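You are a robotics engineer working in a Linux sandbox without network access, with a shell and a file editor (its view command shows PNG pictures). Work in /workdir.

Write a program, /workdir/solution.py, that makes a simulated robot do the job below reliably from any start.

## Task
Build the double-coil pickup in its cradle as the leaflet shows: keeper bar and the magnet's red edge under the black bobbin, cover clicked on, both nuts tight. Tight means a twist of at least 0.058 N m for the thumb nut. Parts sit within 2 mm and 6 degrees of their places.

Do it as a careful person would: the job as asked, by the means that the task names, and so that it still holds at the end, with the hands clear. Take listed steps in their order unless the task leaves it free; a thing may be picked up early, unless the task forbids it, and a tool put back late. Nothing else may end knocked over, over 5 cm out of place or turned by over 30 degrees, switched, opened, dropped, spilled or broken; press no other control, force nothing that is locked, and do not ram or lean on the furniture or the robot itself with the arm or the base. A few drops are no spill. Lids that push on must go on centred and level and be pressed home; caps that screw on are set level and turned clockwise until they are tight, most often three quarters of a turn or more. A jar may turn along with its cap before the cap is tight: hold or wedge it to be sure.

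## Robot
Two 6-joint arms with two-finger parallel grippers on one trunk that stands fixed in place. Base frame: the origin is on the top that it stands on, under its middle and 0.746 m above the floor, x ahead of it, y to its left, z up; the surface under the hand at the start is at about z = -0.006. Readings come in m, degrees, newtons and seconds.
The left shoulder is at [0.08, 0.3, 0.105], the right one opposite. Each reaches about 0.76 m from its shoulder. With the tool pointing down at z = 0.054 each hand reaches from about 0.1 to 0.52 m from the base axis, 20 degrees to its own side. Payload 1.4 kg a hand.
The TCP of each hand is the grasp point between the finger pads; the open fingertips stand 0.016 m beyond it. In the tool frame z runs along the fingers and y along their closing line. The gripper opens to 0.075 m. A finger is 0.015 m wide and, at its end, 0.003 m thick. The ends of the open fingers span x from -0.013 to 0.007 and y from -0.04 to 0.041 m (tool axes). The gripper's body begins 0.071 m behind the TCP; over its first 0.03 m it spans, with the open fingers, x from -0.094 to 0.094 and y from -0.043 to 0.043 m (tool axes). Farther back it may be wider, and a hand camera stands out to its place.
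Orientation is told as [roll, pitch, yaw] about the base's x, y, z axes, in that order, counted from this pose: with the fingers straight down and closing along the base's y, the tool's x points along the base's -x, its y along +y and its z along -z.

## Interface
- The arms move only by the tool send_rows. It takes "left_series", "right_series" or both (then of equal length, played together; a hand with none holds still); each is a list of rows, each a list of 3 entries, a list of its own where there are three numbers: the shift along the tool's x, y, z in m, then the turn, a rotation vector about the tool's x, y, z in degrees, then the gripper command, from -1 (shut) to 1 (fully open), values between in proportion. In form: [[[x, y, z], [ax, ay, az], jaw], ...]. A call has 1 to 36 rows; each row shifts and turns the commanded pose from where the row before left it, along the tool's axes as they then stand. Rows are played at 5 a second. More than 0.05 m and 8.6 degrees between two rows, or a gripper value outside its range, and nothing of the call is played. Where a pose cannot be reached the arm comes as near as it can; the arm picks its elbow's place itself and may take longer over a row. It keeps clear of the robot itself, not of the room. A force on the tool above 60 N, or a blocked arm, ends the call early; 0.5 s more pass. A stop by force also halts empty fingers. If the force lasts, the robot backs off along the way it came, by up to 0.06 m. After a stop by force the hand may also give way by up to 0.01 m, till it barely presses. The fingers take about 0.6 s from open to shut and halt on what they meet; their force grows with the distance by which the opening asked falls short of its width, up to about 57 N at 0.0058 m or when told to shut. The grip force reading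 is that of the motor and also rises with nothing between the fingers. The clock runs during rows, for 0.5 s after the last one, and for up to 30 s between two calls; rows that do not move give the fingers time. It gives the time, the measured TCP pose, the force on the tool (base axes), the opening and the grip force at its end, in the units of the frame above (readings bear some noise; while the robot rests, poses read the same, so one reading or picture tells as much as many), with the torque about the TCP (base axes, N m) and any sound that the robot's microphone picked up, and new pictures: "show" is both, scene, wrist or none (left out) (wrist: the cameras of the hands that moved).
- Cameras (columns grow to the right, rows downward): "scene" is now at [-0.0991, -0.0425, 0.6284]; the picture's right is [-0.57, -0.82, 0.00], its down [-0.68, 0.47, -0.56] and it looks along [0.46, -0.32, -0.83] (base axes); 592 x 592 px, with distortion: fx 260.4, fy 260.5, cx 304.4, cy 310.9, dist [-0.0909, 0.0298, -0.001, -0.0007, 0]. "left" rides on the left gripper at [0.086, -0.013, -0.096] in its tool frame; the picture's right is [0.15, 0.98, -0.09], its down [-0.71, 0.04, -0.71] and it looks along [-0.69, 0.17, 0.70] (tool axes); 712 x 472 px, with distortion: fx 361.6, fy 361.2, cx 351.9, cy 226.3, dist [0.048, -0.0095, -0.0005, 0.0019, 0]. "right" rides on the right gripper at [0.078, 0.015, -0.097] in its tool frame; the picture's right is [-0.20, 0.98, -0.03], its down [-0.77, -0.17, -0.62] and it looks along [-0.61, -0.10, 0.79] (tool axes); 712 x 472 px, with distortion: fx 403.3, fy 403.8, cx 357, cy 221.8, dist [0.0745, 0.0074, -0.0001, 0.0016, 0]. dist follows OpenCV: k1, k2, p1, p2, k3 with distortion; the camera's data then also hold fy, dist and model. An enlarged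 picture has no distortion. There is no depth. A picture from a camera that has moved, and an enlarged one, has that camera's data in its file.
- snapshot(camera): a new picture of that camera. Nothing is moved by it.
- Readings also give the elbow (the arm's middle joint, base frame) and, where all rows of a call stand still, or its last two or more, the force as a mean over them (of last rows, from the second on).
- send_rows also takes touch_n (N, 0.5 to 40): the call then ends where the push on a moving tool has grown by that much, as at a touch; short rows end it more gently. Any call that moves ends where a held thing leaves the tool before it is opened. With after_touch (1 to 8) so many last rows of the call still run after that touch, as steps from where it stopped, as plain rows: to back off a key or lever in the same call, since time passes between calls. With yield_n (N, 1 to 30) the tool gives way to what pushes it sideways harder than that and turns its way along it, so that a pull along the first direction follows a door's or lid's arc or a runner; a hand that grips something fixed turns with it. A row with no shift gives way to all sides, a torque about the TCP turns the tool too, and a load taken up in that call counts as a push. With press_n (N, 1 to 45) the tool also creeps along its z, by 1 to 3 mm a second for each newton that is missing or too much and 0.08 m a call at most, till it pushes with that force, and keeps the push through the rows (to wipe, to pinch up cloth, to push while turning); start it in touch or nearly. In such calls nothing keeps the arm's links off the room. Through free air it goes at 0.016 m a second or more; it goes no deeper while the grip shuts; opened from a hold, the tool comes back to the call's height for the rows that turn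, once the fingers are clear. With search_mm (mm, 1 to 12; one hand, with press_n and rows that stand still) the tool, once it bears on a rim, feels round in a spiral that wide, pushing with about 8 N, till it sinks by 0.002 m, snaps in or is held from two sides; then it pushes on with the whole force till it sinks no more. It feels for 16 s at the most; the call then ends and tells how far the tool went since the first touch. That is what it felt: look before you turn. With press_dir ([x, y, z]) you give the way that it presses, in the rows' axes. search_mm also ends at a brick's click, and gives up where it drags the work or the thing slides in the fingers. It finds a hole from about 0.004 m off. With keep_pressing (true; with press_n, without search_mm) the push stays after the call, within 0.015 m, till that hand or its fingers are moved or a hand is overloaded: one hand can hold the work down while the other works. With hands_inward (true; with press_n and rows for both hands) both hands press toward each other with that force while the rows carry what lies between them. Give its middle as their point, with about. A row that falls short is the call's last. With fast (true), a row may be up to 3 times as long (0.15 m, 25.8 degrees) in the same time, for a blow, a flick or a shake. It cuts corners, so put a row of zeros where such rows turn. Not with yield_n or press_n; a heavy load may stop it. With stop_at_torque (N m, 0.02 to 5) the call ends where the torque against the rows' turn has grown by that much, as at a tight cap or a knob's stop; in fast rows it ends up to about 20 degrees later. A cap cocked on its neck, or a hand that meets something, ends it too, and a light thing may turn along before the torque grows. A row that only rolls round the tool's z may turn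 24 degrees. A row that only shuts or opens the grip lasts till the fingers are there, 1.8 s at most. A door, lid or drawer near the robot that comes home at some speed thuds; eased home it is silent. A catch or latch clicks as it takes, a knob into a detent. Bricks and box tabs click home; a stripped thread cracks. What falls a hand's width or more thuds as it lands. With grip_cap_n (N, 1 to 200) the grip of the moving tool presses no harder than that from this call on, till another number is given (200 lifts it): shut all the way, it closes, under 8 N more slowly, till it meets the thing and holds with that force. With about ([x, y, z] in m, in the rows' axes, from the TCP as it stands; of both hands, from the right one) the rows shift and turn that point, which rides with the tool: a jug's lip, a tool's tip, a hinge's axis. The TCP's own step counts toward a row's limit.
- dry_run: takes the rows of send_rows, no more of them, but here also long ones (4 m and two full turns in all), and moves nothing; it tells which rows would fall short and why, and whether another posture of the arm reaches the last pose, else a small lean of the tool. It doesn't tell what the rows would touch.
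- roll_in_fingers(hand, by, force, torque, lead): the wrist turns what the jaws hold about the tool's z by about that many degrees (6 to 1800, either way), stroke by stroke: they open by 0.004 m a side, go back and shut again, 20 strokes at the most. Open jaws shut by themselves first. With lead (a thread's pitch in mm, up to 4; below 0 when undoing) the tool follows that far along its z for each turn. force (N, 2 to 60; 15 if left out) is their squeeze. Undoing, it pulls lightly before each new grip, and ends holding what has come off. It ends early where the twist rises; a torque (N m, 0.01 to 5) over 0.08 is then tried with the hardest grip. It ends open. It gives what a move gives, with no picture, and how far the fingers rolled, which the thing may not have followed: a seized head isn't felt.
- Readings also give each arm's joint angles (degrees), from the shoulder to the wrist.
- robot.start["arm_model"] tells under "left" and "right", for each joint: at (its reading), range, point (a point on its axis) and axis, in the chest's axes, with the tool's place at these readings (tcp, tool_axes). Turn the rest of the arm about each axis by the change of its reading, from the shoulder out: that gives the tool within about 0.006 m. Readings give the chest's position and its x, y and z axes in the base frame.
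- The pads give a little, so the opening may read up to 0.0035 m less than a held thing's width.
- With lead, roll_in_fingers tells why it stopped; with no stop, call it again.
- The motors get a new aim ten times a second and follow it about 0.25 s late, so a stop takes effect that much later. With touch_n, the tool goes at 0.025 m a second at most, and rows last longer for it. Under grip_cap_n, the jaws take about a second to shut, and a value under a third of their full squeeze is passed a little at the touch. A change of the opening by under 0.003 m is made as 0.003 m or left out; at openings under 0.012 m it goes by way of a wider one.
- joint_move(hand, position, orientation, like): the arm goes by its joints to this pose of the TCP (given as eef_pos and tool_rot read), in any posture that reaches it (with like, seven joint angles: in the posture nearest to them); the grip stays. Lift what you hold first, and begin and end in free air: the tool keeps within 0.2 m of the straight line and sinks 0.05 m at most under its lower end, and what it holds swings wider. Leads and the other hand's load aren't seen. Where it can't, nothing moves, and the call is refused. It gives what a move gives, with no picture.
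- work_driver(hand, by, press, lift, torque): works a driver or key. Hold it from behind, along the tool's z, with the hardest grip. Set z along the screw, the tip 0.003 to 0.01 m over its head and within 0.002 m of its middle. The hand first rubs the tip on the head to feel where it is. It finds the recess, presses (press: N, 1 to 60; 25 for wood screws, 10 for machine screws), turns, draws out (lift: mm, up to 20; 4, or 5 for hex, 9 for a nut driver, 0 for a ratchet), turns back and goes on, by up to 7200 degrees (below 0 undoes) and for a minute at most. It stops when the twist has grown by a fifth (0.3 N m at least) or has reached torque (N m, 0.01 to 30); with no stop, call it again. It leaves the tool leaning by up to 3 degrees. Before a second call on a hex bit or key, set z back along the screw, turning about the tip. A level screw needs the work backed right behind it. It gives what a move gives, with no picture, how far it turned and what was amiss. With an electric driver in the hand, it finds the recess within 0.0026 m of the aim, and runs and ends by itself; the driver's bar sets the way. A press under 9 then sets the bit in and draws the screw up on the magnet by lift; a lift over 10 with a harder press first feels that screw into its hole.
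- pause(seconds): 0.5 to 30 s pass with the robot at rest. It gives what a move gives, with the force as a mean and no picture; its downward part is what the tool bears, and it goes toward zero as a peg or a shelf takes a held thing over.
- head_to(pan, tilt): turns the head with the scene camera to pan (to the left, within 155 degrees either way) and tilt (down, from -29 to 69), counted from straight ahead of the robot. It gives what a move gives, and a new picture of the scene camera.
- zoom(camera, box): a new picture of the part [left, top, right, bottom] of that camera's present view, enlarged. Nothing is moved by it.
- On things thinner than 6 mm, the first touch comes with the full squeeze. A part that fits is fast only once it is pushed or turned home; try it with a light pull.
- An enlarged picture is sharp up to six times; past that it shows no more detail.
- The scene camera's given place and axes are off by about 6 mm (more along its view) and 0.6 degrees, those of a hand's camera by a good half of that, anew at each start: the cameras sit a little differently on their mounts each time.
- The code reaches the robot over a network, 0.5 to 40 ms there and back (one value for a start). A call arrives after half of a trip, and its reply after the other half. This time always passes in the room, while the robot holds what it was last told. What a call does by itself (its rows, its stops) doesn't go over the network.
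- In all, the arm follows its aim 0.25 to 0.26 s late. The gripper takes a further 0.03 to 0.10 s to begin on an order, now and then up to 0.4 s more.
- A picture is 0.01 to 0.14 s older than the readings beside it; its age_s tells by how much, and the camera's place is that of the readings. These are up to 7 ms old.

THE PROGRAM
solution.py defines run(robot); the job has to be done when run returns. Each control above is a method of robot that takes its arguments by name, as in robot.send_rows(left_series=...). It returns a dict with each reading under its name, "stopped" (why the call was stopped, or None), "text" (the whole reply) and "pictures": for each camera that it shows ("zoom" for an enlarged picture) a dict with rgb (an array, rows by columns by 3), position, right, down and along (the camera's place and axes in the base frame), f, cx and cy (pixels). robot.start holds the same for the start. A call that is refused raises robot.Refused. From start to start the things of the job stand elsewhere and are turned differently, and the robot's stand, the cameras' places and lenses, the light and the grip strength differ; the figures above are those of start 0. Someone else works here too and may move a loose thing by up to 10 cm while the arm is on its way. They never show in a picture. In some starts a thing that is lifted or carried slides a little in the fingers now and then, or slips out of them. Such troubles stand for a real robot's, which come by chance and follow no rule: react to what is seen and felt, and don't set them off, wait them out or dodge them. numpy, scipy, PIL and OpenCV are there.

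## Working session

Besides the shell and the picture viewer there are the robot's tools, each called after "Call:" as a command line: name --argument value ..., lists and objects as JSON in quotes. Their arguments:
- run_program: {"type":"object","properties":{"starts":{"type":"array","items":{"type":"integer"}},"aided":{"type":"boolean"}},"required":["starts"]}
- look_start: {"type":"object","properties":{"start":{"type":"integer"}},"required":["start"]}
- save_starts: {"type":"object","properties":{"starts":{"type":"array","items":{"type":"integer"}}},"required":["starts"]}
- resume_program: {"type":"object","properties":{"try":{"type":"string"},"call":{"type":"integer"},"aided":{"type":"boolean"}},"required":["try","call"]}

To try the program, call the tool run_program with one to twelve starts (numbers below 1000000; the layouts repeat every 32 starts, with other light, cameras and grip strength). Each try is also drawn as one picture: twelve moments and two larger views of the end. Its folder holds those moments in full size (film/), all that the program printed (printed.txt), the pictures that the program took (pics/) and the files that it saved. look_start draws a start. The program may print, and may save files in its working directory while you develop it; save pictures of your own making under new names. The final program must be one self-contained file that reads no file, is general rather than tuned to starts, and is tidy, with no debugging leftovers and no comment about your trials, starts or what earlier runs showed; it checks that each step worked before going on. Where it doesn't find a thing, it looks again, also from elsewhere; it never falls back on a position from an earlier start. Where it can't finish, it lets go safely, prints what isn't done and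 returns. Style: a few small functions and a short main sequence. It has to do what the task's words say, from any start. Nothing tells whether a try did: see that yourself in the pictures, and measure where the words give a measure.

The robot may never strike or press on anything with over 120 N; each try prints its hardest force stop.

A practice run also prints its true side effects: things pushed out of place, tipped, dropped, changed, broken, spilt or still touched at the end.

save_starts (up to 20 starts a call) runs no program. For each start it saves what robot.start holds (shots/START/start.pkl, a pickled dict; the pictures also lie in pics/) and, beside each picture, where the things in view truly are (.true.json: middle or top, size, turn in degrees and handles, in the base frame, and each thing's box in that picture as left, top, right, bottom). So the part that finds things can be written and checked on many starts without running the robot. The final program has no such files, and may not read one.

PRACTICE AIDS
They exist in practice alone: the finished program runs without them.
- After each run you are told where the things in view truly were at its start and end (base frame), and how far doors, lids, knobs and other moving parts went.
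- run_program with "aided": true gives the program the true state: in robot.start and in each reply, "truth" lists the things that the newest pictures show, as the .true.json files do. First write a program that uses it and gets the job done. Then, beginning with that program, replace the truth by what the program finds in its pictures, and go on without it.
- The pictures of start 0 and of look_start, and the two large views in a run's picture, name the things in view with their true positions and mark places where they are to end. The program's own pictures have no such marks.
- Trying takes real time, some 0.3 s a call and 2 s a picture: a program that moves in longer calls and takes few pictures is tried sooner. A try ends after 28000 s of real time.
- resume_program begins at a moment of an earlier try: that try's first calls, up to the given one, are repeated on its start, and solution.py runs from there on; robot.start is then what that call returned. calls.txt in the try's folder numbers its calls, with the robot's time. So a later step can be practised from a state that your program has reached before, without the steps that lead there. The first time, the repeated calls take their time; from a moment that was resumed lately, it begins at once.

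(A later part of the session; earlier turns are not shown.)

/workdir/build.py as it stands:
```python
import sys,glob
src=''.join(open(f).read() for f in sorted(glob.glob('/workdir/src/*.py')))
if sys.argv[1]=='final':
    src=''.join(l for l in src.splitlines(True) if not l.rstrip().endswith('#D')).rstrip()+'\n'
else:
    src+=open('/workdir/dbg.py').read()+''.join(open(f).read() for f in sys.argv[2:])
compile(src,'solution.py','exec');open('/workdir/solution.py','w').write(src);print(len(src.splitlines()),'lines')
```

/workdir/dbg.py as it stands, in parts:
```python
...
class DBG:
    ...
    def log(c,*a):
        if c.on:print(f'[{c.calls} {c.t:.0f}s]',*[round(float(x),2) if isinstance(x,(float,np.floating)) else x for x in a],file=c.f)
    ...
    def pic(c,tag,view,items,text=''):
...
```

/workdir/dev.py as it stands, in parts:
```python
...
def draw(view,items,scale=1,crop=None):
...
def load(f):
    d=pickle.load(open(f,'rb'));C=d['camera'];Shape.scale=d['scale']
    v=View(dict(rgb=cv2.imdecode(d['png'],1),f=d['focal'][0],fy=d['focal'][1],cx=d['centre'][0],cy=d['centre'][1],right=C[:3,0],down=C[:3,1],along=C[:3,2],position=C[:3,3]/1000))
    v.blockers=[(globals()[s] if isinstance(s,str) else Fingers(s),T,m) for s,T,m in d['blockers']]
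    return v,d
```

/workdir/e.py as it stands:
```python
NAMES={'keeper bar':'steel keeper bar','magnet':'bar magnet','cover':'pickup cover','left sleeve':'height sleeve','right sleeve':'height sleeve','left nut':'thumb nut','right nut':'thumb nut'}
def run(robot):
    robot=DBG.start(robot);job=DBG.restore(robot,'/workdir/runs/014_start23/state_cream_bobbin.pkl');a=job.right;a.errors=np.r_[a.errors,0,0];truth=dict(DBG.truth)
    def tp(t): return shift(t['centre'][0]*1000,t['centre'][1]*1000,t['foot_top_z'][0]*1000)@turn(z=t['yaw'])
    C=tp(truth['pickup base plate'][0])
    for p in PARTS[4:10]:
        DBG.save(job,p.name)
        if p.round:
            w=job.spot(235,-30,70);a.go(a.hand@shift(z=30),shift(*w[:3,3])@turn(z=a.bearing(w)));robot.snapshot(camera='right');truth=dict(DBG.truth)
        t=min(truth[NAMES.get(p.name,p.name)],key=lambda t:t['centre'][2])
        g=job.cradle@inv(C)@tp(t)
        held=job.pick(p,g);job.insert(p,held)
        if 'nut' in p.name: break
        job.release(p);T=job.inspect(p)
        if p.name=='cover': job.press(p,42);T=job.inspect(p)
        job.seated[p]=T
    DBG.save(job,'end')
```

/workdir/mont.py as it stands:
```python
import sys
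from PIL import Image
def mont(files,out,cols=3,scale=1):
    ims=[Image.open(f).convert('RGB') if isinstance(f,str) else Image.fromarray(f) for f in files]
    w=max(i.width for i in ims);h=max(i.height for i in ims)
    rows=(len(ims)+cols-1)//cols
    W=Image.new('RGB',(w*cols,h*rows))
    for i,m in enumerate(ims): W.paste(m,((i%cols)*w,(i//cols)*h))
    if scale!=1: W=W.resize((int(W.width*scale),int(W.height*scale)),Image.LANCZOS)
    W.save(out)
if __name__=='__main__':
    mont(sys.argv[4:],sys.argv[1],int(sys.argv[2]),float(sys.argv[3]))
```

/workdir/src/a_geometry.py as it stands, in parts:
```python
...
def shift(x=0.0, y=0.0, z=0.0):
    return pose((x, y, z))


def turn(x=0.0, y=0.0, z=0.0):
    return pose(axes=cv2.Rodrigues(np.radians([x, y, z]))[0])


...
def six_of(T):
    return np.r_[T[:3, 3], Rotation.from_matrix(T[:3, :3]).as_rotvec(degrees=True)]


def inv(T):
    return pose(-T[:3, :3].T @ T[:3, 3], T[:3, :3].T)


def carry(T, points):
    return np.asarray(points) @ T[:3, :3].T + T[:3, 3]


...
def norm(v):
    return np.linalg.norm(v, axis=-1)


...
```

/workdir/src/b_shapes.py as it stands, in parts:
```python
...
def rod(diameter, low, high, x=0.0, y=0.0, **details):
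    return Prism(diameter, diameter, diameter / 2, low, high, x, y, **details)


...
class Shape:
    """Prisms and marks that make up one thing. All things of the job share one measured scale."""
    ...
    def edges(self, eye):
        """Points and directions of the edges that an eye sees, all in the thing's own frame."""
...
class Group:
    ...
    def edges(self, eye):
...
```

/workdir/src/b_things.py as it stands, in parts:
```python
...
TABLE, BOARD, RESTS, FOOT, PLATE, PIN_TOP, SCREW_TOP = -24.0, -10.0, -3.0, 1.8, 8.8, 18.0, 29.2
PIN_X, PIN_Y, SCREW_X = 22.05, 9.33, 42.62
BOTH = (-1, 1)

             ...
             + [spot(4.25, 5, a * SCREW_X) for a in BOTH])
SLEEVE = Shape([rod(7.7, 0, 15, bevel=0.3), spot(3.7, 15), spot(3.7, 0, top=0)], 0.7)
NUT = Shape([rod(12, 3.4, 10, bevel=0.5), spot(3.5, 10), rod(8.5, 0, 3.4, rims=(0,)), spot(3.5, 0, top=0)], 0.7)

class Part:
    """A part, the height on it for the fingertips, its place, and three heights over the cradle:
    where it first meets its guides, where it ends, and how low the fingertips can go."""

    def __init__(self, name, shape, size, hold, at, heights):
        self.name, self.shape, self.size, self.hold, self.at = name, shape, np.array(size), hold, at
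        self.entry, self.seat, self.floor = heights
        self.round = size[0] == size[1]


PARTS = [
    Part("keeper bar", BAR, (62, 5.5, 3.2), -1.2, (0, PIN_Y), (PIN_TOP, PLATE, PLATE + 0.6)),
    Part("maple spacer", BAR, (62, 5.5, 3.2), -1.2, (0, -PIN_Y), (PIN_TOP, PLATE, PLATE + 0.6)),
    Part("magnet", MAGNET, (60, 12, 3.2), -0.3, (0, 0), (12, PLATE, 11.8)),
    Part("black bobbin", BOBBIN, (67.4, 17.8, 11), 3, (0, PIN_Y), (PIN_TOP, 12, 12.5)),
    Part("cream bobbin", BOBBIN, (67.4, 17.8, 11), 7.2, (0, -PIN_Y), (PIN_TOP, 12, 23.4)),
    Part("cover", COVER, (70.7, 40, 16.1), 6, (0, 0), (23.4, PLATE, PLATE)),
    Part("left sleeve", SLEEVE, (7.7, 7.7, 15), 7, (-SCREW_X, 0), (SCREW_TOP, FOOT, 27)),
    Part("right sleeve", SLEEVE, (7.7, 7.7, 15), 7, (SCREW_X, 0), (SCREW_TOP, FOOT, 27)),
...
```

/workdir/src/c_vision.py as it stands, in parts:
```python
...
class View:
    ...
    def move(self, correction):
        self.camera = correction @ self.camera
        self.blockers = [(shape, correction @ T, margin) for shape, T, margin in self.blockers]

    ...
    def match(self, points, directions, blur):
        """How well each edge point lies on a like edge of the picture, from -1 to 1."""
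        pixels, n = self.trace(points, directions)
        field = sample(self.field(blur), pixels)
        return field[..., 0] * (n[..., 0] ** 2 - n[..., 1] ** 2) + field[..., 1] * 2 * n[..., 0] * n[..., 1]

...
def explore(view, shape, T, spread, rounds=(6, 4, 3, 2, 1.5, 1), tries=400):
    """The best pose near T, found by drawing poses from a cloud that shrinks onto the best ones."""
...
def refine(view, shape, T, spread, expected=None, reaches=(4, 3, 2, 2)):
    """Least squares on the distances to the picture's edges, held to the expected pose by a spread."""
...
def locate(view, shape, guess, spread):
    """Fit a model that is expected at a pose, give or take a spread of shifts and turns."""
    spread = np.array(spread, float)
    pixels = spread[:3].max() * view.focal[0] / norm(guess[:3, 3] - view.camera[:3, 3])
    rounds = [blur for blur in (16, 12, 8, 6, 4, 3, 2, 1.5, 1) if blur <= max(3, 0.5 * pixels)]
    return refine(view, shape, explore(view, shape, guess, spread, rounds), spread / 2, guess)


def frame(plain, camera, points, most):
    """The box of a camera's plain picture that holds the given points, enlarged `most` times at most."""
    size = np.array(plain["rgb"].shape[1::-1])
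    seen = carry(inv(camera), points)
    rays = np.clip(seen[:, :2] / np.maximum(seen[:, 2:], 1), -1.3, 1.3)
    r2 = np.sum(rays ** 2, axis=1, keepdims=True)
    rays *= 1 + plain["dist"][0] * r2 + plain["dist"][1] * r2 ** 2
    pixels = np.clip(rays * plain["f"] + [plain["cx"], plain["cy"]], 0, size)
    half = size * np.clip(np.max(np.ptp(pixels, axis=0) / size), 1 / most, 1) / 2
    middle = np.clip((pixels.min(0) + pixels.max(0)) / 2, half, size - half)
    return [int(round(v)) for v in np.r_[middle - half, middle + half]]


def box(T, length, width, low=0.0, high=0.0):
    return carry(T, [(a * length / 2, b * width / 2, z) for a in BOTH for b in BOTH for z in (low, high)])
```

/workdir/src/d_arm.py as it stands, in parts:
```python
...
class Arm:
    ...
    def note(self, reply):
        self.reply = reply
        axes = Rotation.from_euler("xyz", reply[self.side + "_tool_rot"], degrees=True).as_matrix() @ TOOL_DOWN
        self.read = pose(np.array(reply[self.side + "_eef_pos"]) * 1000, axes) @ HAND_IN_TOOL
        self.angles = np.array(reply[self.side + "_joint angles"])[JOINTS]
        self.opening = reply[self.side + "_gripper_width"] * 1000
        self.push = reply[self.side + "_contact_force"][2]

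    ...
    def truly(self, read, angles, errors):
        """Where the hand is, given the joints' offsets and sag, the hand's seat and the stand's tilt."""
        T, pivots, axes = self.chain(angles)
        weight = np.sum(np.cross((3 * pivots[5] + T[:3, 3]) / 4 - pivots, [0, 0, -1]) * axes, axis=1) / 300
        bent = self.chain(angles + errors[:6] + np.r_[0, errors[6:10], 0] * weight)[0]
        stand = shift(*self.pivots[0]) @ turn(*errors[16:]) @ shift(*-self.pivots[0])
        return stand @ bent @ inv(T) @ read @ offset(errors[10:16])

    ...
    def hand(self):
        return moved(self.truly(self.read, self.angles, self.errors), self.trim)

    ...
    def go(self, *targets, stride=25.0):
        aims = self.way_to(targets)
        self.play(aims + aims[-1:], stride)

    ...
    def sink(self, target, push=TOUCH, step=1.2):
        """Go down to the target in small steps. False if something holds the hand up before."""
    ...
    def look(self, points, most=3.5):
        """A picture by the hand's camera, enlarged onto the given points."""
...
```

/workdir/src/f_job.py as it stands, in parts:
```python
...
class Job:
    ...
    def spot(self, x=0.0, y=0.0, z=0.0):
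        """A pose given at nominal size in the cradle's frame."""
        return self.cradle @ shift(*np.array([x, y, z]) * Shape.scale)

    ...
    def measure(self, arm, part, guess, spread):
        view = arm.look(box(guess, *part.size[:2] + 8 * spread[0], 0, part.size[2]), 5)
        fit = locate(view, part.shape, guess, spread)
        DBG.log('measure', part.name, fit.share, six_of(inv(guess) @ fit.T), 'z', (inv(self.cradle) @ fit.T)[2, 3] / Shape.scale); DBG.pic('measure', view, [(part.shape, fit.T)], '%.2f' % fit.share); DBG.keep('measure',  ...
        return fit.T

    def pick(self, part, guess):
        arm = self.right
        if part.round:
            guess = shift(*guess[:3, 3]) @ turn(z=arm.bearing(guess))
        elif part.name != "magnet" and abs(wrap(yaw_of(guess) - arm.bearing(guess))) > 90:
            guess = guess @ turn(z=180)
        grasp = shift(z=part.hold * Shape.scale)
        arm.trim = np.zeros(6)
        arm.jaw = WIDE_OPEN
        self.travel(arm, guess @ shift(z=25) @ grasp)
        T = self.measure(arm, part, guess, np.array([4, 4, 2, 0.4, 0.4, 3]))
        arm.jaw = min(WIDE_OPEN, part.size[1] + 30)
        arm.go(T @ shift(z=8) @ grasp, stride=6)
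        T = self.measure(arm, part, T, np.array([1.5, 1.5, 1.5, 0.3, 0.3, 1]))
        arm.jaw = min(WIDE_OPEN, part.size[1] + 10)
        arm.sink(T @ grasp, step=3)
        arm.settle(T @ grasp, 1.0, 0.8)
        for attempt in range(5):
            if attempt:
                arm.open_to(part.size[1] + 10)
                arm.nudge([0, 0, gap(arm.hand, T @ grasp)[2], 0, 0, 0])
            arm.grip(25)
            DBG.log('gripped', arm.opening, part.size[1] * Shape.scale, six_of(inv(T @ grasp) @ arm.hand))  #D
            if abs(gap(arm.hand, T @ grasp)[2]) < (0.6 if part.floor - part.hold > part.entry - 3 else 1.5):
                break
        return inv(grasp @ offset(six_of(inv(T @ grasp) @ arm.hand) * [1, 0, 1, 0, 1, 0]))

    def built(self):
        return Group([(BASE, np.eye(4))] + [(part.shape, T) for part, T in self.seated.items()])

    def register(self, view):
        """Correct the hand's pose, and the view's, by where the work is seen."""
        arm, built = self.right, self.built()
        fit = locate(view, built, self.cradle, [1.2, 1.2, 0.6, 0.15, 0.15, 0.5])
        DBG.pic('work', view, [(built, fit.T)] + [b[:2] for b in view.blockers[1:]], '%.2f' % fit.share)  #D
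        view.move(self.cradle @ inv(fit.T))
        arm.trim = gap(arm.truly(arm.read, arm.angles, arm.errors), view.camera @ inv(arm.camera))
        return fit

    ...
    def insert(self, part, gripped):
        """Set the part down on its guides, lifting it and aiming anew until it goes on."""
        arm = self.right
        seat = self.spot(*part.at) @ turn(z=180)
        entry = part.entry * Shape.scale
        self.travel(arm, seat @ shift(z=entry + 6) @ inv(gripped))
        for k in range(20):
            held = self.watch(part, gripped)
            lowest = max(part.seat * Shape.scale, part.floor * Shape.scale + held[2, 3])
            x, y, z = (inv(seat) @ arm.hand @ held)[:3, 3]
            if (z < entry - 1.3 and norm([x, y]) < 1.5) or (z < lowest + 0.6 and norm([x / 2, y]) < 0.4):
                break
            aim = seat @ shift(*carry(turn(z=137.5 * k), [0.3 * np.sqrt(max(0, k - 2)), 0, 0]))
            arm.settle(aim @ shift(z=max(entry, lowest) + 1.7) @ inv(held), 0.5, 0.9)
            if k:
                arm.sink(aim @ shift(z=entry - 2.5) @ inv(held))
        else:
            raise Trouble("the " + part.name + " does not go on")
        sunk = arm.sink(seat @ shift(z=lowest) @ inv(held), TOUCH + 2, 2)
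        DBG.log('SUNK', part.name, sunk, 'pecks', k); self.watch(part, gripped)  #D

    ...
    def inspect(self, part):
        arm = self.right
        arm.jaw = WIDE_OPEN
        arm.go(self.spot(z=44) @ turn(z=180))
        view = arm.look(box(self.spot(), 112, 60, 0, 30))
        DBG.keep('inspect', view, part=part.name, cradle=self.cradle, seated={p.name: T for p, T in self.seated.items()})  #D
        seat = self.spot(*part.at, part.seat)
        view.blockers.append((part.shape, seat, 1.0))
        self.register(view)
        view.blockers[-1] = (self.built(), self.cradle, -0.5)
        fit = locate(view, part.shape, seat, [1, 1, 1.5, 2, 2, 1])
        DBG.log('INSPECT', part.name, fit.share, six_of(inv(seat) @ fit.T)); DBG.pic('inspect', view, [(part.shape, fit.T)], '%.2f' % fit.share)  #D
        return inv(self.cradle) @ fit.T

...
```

```bash
cd /workdir && ./L 23 'TEXT|SUNK|INSP|gripped|measure|watch|SAVED' 150
```

```text
[189 0s] SAVED cream bobbin
[192 219s] measure cream bobbin 0.87 [0.86 -0.28 2.54 0.28 -0.23 0.34] z -7.44
[194 221s] measure cream bobbin 0.82 [-0.3 -0.03 -0.33 0.17 -0.01 -0.01] z -7.77
[207 236s] gripped 16.6 17.85 [0.6 -0.44 0.45 0.05 -0.22 0.37]
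[210 241s] watch 0.88 held [-0.8 -0.1 -7.5 0.1 0.1 0.2] 0.82 490 trim [-0.7 -0.1 -0.1] off [-0.8 1.2 24.2 0.1 0. 0.5] F -0.3
[214 244s] watch 0.88 held [-0.8 -0.1 -7.5 0.1 0.1 0.2] 0.85 472 trim [-0.6 -0.3 -0.1] off [0.1 -0.6 18.8 0. -0.1 -0.] F -0.1
[223 254s] watch 0.91 held [-0.8 -0.1 -7.5 0.1 0.1 0.2] 0.86 474 trim [-0.6 -0.2 0.1] off [-0.1 0.1 16. 0.1 -0. -0.1] F 0.8
[223 254s] SUNK cream bobbin True pecks 2
[224 254s] watch 0.9 held [-0.8 -0.1 -7.5 0.1 0.1 0.2] 0.86 474 trim [-0.7 -0.2 0.2] off [-0.1 0.2 16.1 0.1 -0. -0.1] F 0.8
[228 257s] INSPECT cream bobbin 0.78 [0.16 -0.38 0.62 0.4 0.01 1.11]
[228 257s] SAVED cover
[231 261s] measure cover 0.81 [-1.57 0.24 0.24 -0.06 0.14 -0.44] z -9.74
[233 263s] measure cover 0.86 [-0.31 0.05 1.11 -0.08 0.09 -0.03] z -8.63
[237 268s] gripped 39.6 40.11 [0.23 0.65 -0.65 -0.3 -0.2 -0.14]
[240 272s] watch 0.76 held [-1. -0.2 -5.5 0. 0.4 0.2] 0.78 272 trim [-0.8 -0.3 -0.1] off [-0.9 2.1 30.1 -0.1 0.1 0.3] F 0.9
[245 277s] watch 0.77 held [-1. -0.1 -5.5 0. 0.4 0.3] 0.74 268 trim [-0.3 0.5 -0.1] off [0.6 -0.1 24.3 0.3 0.1 0.2] F -1.6
[255 287s] watch 0.74 held [-0.7 -0. -5.2 0. -1.3 -0.1] 0.81 224 trim [-0.6 0.1 -0.1] off [-0.7 -0.1 22.5 -0.4 -1.6 -0.3] F 4.3
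[270 303s] watch 0.79 held [-1. -0.2 -5.7 0.1 1.7 0.] 0.79 280 trim [-0.2 0.6 -0.2] off [0. -1.2 20.6 -0.3 3.1 0.3] F 3.4
[277 311s] SUNK cover True pecks 3
[278 311s] watch 0.75 held [-0.8 -0.2 -5.4 0.1 1.4 0.] 0.76 210 trim [0.4 1. 0.] off [0.3 -0.5 9.6 0.1 -0.2 -0.1] F 7.0
[282 314s] INSPECT cover 0.81 [-0.27 -0.07 0.89 -1.82 0.65 -0.1]
[296 333s] TEXT send_rows heard: snap
[305 344s] INSPECT cover 0.79 [0.56 -0.01 0.95 0.49 -0.42 -0.2]
[305 344s] SAVED left sleeve
[307 350s] TEXT snapshot taken
[310 353s] measure left sleeve 0.54 [1.82 -2.89 0.49 -0.04 0.04 0.02] z -2.5
[312 355s] measure left sleeve 0.44 [-0.12 -0.69 0.2 -0.05 0.04 -0.02] z -2.3
[316 360s] gripped 6.8 7.72 [-0.57 0.3 -0.02 0.05 0.15 0.07]
[319 369s] watch 0.26 held [0.6 -0. -7. 0. -0.1 0.] 0.81 404 trim [-0.7 0.3 -0.] off [1.7 2.3 36.2 -0.2 -0.2 -0.] F 1.4
[322 371s] watch 0.26 held [0.6 -0. -7. 0. -0.1 0.] 0.88 390 trim [-0.6 1.1 0.1] off [1. 0.4 31.5 0.2 0. 0.3] F 0.8
[327 376s] watch 0.26 held [0.7 0. -7. 0. -0.2 -0.] 0.78 378 trim [-0.8 -0.4 1.4] off [-1.6 -0.3 27.5 0. 0.1 -0.3] F 0.7
[336 385s] watch 0.35 held [0.6 -0.1 -7. 0. -0.1 0.] 0.75 377 trim [-1.2 -0.5 1.9] off [-0.8 0.4 27.5 -0.1 -0.1 0.2] F 1.3
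[340 390s] SUNK left sleeve False pecks 3
[341 390s] watch 0.32 held [0.7 -0. -7. 0. -0.1 0.] 0.72 381 trim [-1.2 -1.1 2.4] off [-0.9 0.3 27.5 -0.1 0.1 -0.1] F 7.9
[345 393s] INSPECT left sleeve 0.0 [0.15 0.86 0.08 -0.88 0.14 -0.]
[345 393s] SAVED right sleeve
[347 400s] TEXT snapshot taken
[350 403s] measure right sleeve 0.5 [0.46 -1.72 2.09 -0.11 0.14 -0.16] z -0.91
[352 404s] measure right sleeve 0.48 [-0.2 -0.63 0.22 -0.08 0.03 -0.01] z -0.69
[357 410s] gripped 6.8 7.72 [-0.26 0.09 -1.03 -0.05 -0.04 -0.17]
[360 419s] watch 0.45 held [0.5 -0. -5.9 0. 0.1 0.] 0.73 465 trim [-0.3 0.2 0.4] off [1.3 2.9 35.6 0.1 0. 0.4] F 1.0
[367 426s] watch 0.52 held [0.6 0. -5.9 0. 0.2 -0.] 0.83 434 trim [0.2 1.1 -0.] off [0.9 0. 29.7 0.1 0.1 -0.3] F -1.0
[379 439s] watch 0.58 held [0.6 -0. -5.9 0. 0.2 -0.] 0.86 409 trim [0.2 1.2 0.1] off [-0.3 -0.5 27.5 -0.2 0.1 -0.1] F 4.1
[380 440s] SUNK right sleeve False pecks 2
[381 440s] watch 0.61 held [0.6 0. -5.9 0. 0.1 -0.] 0.85 409 trim [0.1 0.9 0.2] off [-0.4 -0.5 27.6 -0.2 0.1 -0.1] F 6.6
[385 444s] INSPECT right sleeve 0.42 [1.23 1.99 -0.07 -0.15 0.14 -0.01]
[385 444s] SAVED mounting ring
[389 455s] measure mounting ring 0.86 [0.24 -1.69 2.7 -0.05 -0.26 -0.58] z -0.3
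[391 456s] measure mounting ring 0.82 [0.07 -0.22 0.21 0. -0.11 -0.13] z -0.09
[395 461s] gripped 49.4 50.13 [-0.49 0.01 -1.85 -0.15 0.37 -0.09]
[398 465s] gripped 49.3 50.13 [-0.91 0.23 -1.14 -0.16 0.56 0.01]
[402 476s] watch 0.86 held [0. -0.2 2.6 -0. -0.6 0.1] 0.43 100 trim [-0.6 -0.5 -0.] off [-0.3 2. 36.5 0. -0.2 0.] F 0.5
[405 479s] watch 0.82 held [0.1 -0.1 2.7 -0. -0.7 0.1] 0.32 84 trim [-0.5 -0.2 -0.] off [0.2 0.3 30.4 0. -0.3 0.1] F -0.1
[409 482s] watch 0.78 held [0.1 -0.2 2.6 -0. -0.7 0.1] 0.49 68 trim [-0.3 0.6 0.] off [0.5 -0.3 26.4 -0. 0.2 0.1] F 1.5
[414 488s] SUNK mounting ring True pecks 2
[415 488s] watch 0.63 held [-0.1 -0.1 2.8 -0.1 -0.8 0.2] 0.68 439 trim [-0. 0.7 -0.4] off [0. 0.5 16.3 0.1 -0. 0.1] F -0.4
[419 492s] INSPECT mounting ring 0.6 [1.57 -0.25 -1.94 0.18 0.22 -0.05]
[419 492s] SAVED left nut
[421 498s] TEXT snapshot taken
[424 502s] measure left nut 0.42 [0.29 -2.03 1.84 0. -0. 0.19] z -1.15
[426 503s] measure left nut 0.4 [-0.08 -1.21 0.97 0.01 -0.01 0.01] z -0.19
[430 508s] gripped 11.4 12.03 [0.11 -0.31 -0.25 -0.04 0.1 0.2]
[433 516s] watch 0.51 held [-0.8 -0.2 -4.3 0.1 -0.3 0.] 0.61 413 trim [-0.6 0.2 0.] off [-0.9 2.5 35. -0. -0.5 -0.1] F 0.9
[442 526s] watch 0.59 held [-0.8 -0.2 -4.3 0.1 -0.2 0.] 0.75 393 trim [-0.3 -0. -0.] off [-0.4 -0.3 30.7 0.3 0.3 -0.1] F -0.9
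[449 532s] watch 0.63 held [-0.7 -0.2 -4.2 0.1 -0.2 0.] 0.61 388 trim [-0.6 0.3 0.2] off [0.3 0.4 28.3 -0.1 -0. -0.] F 4.1
[467 552s] watch 0.62 held [-0.7 -0.2 -4.3 0.1 -0.1 0.] 0.58 388 trim [-0.5 0.2 0.3] off [0.2 -0. 28.4 -0.1 0.1 -0.] F 4.1
[479 564s] watch 0.66 held [-0.6 -0.2 -4.3 0.1 -0.1 0.] 0.72 388 trim [-0.6 -0. 1.1] off [0.2 0.2 26.9 -0. -0.1 0.] F 1.2
[483 569s] SUNK left nut False pecks 4
[484 569s] watch 0.54 held [-0.5 -0.2 -4.2 0.1 -0.1 0.] 0.72 389 trim [-0.5 -0.4 1.6] off [0.1 -0.1 25.2 -0.2 -0.1 -0.] F 6.7
[484 569s] SAVED end
```

```bash
cd /workdir && python3 mont.py tmp/a.png 2 1 runs/015_start23/dbg/{0312_measure,0336_work,0381_work,0426_measure,0467_work,0484_work}.jpg
```

```text
(no output)
```

View /workdir/tmp/a.png

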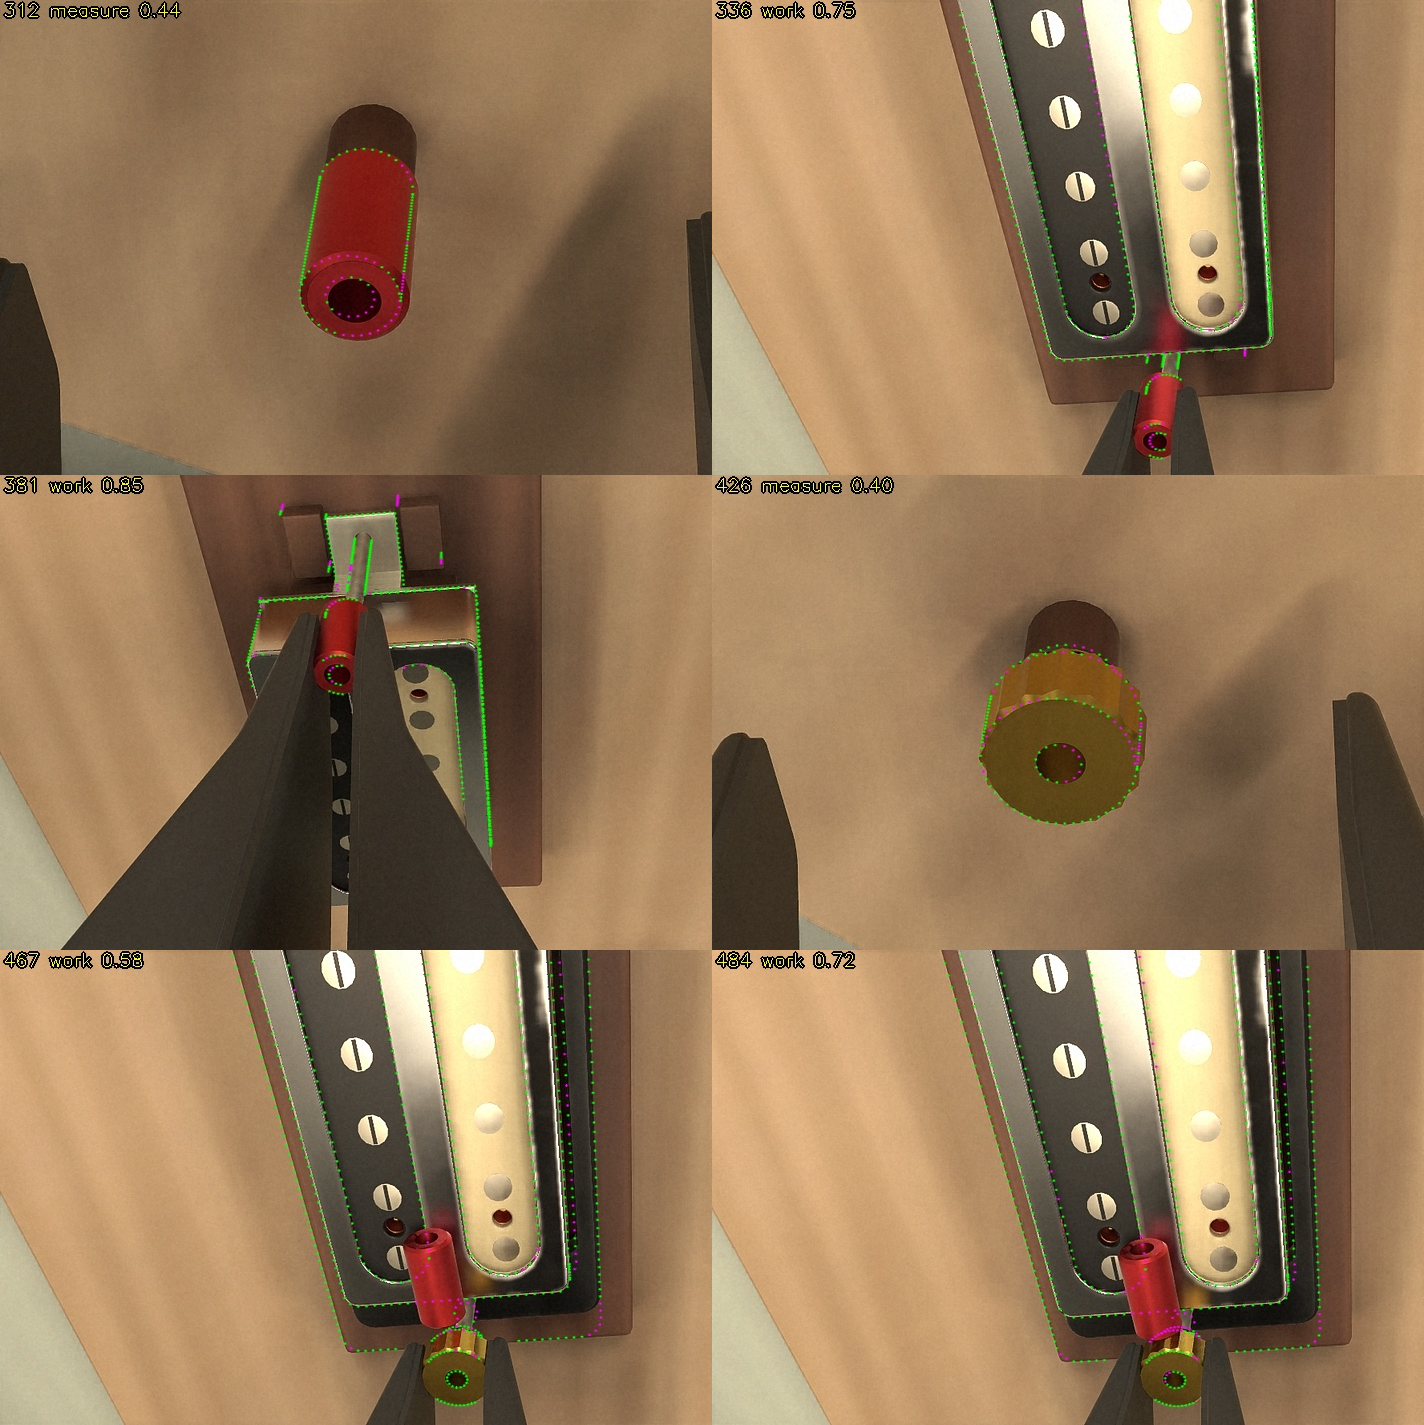

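```bash
cd /workdir && cat > t1.py <<'E'
exec(open('dev.py').read())
from collections import defaultdict
S=defaultdict(list)
for s in range(32):
    T={}
    for f in glob.glob(f'shots/{s}/**/*.true.json',recursive=True):
        j=json.load(open(f))
        for t in (j if isinstance(j,list) else j['things']):T[t['name']]=t
    if 'humbucker work board' not in T: continue
    b=T['humbucker work board'];k=b['size'][0]/.56
    for n,t in T.items():
        if t.get('tilt',0)==0:S[n].append(np.r_[np.array(t['size'])*1000/k,.5/k,(np.array(t['foot_top_z'])-b['foot_top_z'][0])*1000/k])
for n in ['height sleeve','thumb nut','pickup base plate','pickup cover','mounting ring','black bobbin','cream bobbin','bar magnet','maple spacer','humbucker work board']:
    A=np.array(S[n]);print(n,len(A),(A[:,:3]-A[:,3:4]).max(0),(A[:,:3]+A[:,3:4]).min(0),A[:,4:].mean(0))
for f in ['0341_watch','0381_watch','0385_inspect','0419_inspect','0442_watch','0467_watch','0479_watch','0484_watch','0305_inspect']:
    d=pickle.load(open(f'runs/015_start23/dbg/{f}.pkl','rb'));T=d['truth']
    b=T['pickup base plate'][0];C=shift(b['centre'][0]*1000,b['centre'][1]*1000,b['foot_top_z'][0]*1000)@turn(z=b['yaw'])
    print(f,[(n[-5:],carry(inv(C),np.r_[t['centre'][:2],t['foot_top_z'][0]]*1000).round(1).tolist(),t['tilt']) for n in('height sleeve','thumb nut','pickup cover')[:2+('insp' in f)] for t in T[n]])
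E
python3 t1.py
```

```text
Traceback (most recent call last):
  File "/workdir/t1.py", line 12, in <module>
    if t.get('tilt',0)==0:S[n].append(np.r_[np.array(t['size'])*1000/k,.5/k,(np.array(t['foot_top_z'])-b['foot_top_z'][0])*1000/k])
                                                     ~^^^^^^^^
KeyError: 'size'
```

```bash
cd /workdir && sed -i "s/if t.get('tilt',0)==0:/if t.get('tilt',0)==0 and 'size' in t:/; s/    A=np.array(S\[n\]);print/    A=np.array(S[n]);len(A) and print/" t1.py && python3 t1.py
```

```text
height sleeve 1 [ 7.61  6.59 14.71] [ 8.62  7.61 15.72] [20.29 35.51]
thumb nut 4 [12.35 11.67  9.8 ] [12.68 11.86 10.06] [20.97 30.67]
pickup base plate 12 [94.96 40.   28.91] [95.14 40.07 29.08] [24.09 53.22]
pickup cover 10 [70.51 40.   16.07] [70.62 40.07 16.27] [11.25 27.35]
mounting ring 13 [99.97 50.02  4.76] [100.04  50.16   5.21] [21.04 25.99]
black bobbin 8 [67.38 17.56 11.48] [67.55 17.92 11.54] [14.24 25.7 ]
cream bobbin 11 [67.43 17.75 11.48] [67.46 17.92 11.67] [10.26 21.66]
bar magnet 13 [59.9  11.93  2.65] [60.17 12.17  3.32] [21.04 24.36]
maple spacer 13 [61.94  5.36  2.65] [62.06  5.42  3.32] [21.04 24.36]
humbucker work board 13 [559.53 200.14  30.8 ] [560.47 200.14  30.94] [ 0.   30.93]
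0341_watch [('leeve', [-39.6, 0.8, 29.0], 1), ('leeve', [240.5, -22.7, -3.0], 0), ('b nut', [240.5, 21.9, -3.0], 0), ('b nut', [240.6, 66.5, -3.0], 0)]
0381_watch [('leeve', [44.4, 1.0, 29.0], 1), ('b nut', [240.5, 21.9, -3.0], 0), ('b nut', [240.7, 65.5, -3.0], 0)]
0385_inspect [('leeve', [-29.7, 2.4, 23.0], 90), ('leeve', [85.2, -0.7, -11.0], 90), ('b nut', [240.5, 21.9, -3.0], 0), ('b nut', [240.7, 65.5, -3.0], 0), ('cover', [0.0, -0.0, 9.0], 0)]
0419_inspect [('leeve', [-28.8, 2.5, 23.0], 90), ('leeve', [85.2, -0.7, -11.0], 90), ('b nut', [240.5, 21.9, -3.0], 0), ('b nut', [240.7, 65.5, -3.0], 0), ('cover', [0.0, -0.0, 9.0], 0)]
0442_watch [('leeve', [-28.8, 2.5, 23.0], 90), ('b nut', [-41.6, 0.5, 31.0], 2), ('b nut', [240.7, 65.5, -3.0], 0)]
0467_watch [('leeve', [-28.8, 2.5, 23.0], 90), ('b nut', [-42.6, 0.3, 29.0], 0), ('b nut', [240.7, 65.5, -3.0], 0)]
0479_watch [('leeve', [-28.8, 2.5, 23.0], 90), ('b nut', [-42.4, -0.6, 26.0], 0), ('b nut', [240.7, 65.5, -3.0], 0)]
0484_watch [('leeve', [-28.8, 2.5, 23.0], 90), ('b nut', [-42.6, 0.3, 25.0], 0), ('b nut', [240.7, 65.5, -3.0], 0)]
0305_inspect [('leeve', [240.5, -22.7, -3.0], 0), ('b nut', [240.5, 21.9, -3.0], 0), ('b nut', [239.6, 66.3, -3.0], 0), ('cover', [0.0, -0.0, 9.0], 0)]
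```

```bash
cd /workdir && cat > t1.py <<'E'
exec(open('dev.py').read())
ims=[]
for f in ['0310','0312','0350','0352','0424','0426']:
    v,d=load(f'runs/015_start23/dbg/{f}_measure.pkl');sh=SLEEVE if 'sle' in d['part'] else NUT
    ray=d['fit'][:3,3]-v.camera[:3,3];ray/=norm(ray);r=[]
    for t in np.arange(-9,3.1,1):
        ft=refine(v,sh,explore(v,sh,shift(*ray*t)@d['fit'],[.3,.3,.001,.001,.001,.001],(2,1)),[1,1,.001,.001,.001,.001]);P,D=v.edges(sh,ft.T)
        r.append((v.match(carry(ft.T,P),D@ft.T[:3,:3].T,1).mean(),ft.T[2,3],ft))
    b=max(r,key=lambda x:x[0]);ft=refine(v,sh,b[2].T,[3,3,3,.1,.1,.1])
    l=locate(v,sh,d['guess'],[4,4,4,.3,.3,.3])
    print(f,np.array([x[0] for x in r]),round(ft.T[2,3]-14.27,2),round(ft.share,2),round(l.T[2,3]-14.27,2),round(l.share,2))
    ims.append(draw(v,[(sh,ft.T)],2,(400,560)))
cv2.imwrite('tmp/a.png',np.hstack([ims[1],ims[3],ims[4],ims[5]])[...,::-1])
E
python3 t1.py
```

```text
0310 [0.64 0.64 0.65 0.66 0.64 0.62 0.62 0.6  0.58 0.58 0.58 0.57 0.55] 6.11 0.64 3.27 0.42
0312 [0.58 0.58 0.58 0.58 0.58 0.59 0.57 0.53 0.5  0.48 0.47 0.46 0.45] 0.91 0.46 3.89 0.42
0350 [0.62 0.64 0.65 0.66 0.66 0.67 0.66 0.64 0.63 0.62 0.59 0.58 0.58] 5.69 0.7 2.88 0.42
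0352 [0.54 0.58 0.6  0.6  0.6  0.6  0.6  0.58 0.58 0.57 0.55 0.54 0.51] 5.22 0.69 4.78 0.68
0424 [0.37 0.41 0.43 0.43 0.43 0.43 0.44 0.44 0.43 0.42 0.39 0.36 0.34] 0.34 0.48 -0.17 0.49
0426 [0.28 0.31 0.35 0.38 0.38 0.37 0.37 0.36 0.36 0.33 0.34 0.32 0.32] 4.9 0.46 1.59 0.42
```

View /workdir/tmp/a.png

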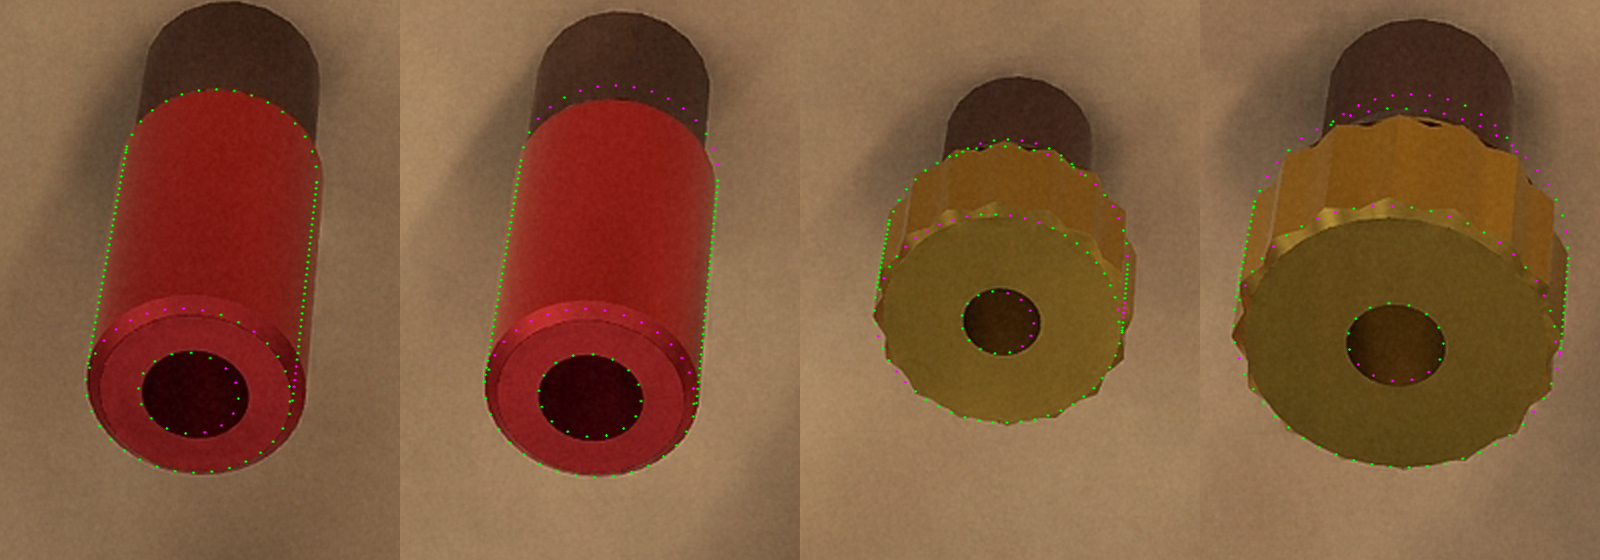

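```bash
cd /workdir
python3 - <<'E'
p='src/b_things.py';s=open(p).read()
a=s.index('SLEEVE = ');b=s.index('class Part:')
s=s[:a]+'''SLEEVE = Shape([rod(8, 0.4, 14.5), spot(7, 15), spot(3.85, 15), spot(7, 0, top=0), spot(3.85, 0, top=0)], 0.7)
NUT = Shape([rod(12.3, 4, 9.5, rims=(0,)), spot(11.8, 10), spot(3.7, 10), rod(8.5, 0, 4, rims=(0,)),
             spot(3.7, 0, top=0)], 0.7)


'''+s[b:]
s=s.replace('(7.7, 7.7, 15)','(8, 8, 15)').replace("BOTH = (-1, 1)","STANDS = [(240.5, y) for y in (-66, -22, 22, 66)]\nBOTH = (-1, 1)")
open(p,'w').write(s)
p='src/f_job.py';s=open(p).read()
s=s.replace('''        arm.sink(T @ grasp, step=3)
''','''        if part.round:
            arm.sink(T @ shift(z=-20), step=2.5)
            ground = arm.hand[2, 3]
            arm.go(T @ shift(z=4) @ grasp, stride=8)
            T = along_sight(T, arm.hand @ arm.camera, ground + (RESTS - BOARD) * Shape.scale)
            T = self.measure(arm, part, T, np.array([1.5, 1.5, 0.02, 0.3, 0.3, 1]))
        arm.sink(T @ grasp, step=3)
''')
s=s.replace('''        seat = self.spot(*part.at) @ turn(z=180)
''','''        seat = self.spot(*part.at) @ turn(z=90 if part.round else 180)
''')
s=s.replace('''        arm, built = self.right, self.built()
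        fit = locate(view, built, self.cradle, [1.2, 1.2, 0.6, 0.15, 0.15, 0.5])
''','''        arm, built = self.right, self.built()
        view.move(arm.truly(arm.read, arm.angles, arm.errors) @ inv(arm.hand))
        fit = locate(view, built, self.cradle, [1.2, 1.2, 0.4, 0.15, 0.15, 0.5])
''')
s=s.replace("        arm.go(self.spot(z=44) @ turn(z=180))\n","        arm.go(self.spot(z=44) @ turn(z=90 if part.round else 180))\n")
open(p,'w').write(s)
p='src/c_vision.py';s=open(p).read()
s=s.replace('''def frame(plain''','''def along_sight(T, camera, height):
    """Pose T, slid along a camera's line of sight to a given height."""
    ray = T[:3, 3] - camera[:3, 3]
    return shift(*ray * (height - T[2, 3]) / ray[2]) @ T


def frame(plain''')
open(p,'w').write(s)
s=open('e.py').read()
s=s.replace("014_start23/state_cream_bobbin","015_start23/state_left_sleeve").replace("a.errors=np.r_[a.errors,0,0];","").replace("PARTS[4:10]","PARTS[6:10]")
s=s.replace("    for p in PARTS[6","    T=job.seated[PARTS[5]];job.seated[PARTS[5]]=shift(0,0,PLATE*Shape.scale)\n    for p in PARTS[6")
s+='''    for k in range(4):
        r=robot.roll_in_fingers(hand='right',by=360,force=15,torque=.07,lead=.5);a.note(r);a.aim=a.read
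        DBG.move(a,a.aim);DBG.log('hand',six_of(inv(job.spot(*p.at))@a.hand),[x for x in r if x not in a.robot.start])
        v=a.look(box(job.spot(*p.at),50,50,15,35));DBG.pic('nut',v,[]);DBG.log('nut',DBG.truth['thumb nut'])
'''
open('e.py','w').write(s)
E
python3 build.py dev e.py
```

```text
881 lines
```

Call:
resume_program --try "015_start23" --call 305 --aided true

```text
start 23: the program ran to its end; ended at 1169 s after 530 calls; force stops 0; side effects: the hand isn't clear of hb ring; picture: runs/016_start23/film.png
truly, at the start (base frame, m): maple spacer middle [0.225, -0.188, 0.015], turned -85.0 degrees; steel keeper bar middle [0.278, -0.199, 0.015], turned 77.0 degrees; bar magnet middle [0.333, -0.207, 0.015], turned 83.0 degrees; black bobbin middle [0.205, -0.071, 0.013], turned -137.0 degrees; cream bobbin middle [0.352, -0.102, 0.013], turned 48.0 degrees; mounting ring middle [0.198, -0.462, 0.016], turned -87.0 degrees; pickup cover middle [0.31, -0.385, 0.015], turned 59.0 degrees; alloy jig middle [0.352, 0.257, 0.017], turned -99.0 degrees; control plate work board middle [0.352, 0.257, 0.007], turned -99.0 degrees; double-coil pickup leaflet middle [0.532, -0.335, 0.125], turned -90.0 degrees; green tone pot middle [0.321, 0.409, 0.03], turned -99.0 degrees; pickup base plate middle [0.26, -0.325, 0.031], turned -99.0 degrees; humbucker work board middle [0.26, -0.325, 0.008], turned -99.0 degrees; brass control plate middle [0.435, 0.451, 0.016], turned -99.0 degrees; blue volume pot middle [0.329, 0.462, 0.03], turned -99.0 degrees; control plate leaflet middle [0.603, 0.218, 0.125], turned -99.0 degrees
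truly, at the end (base frame, m): bar magnet middle [0.259, -0.327, 0.027], turned 80.0 degrees; black bobbin middle [0.268, -0.327, 0.034], turned -100.0 degrees; cream bobbin middle [0.25, -0.325, 0.034], turned 80.0 degrees; mounting ring middle [0.259, -0.326, 0.036], turned 80.0 degrees; height sleeve middle [0.266, -0.284, 0.026], turned -40.0 degrees; pickup cover middle [0.312, -0.389, 0.015], turned 64.0 degrees; thumb nut middle [0.267, -0.284, 0.047], turned -52.0 degrees; thumb nut middle [0.287, -0.574, 0.019], turned -99.0 degrees; pickup base plate middle [0.259, -0.326, 0.031], turned -100.0 degrees; humbucker work board middle [0.259, -0.325, 0.008], turned -99.0 degrees; alloy jig middle [0.352, 0.257, 0.017], turned -99.0 degrees; control plate work board middle [0.352, 0.257, 0.007], turned -99.0 degrees; green tone pot middle [0.321, 0.409, 0.03], turned -99.0 degrees; brass control plate middle [0.435, 0.451, 0.016], turned -99.0 degrees; blue volume pot middle [0.329, 0.462, 0.03], turned -99.0 degrees; control plate leaflet middle [0.603, 0.218, 0.125], turned -99.0 degrees
```

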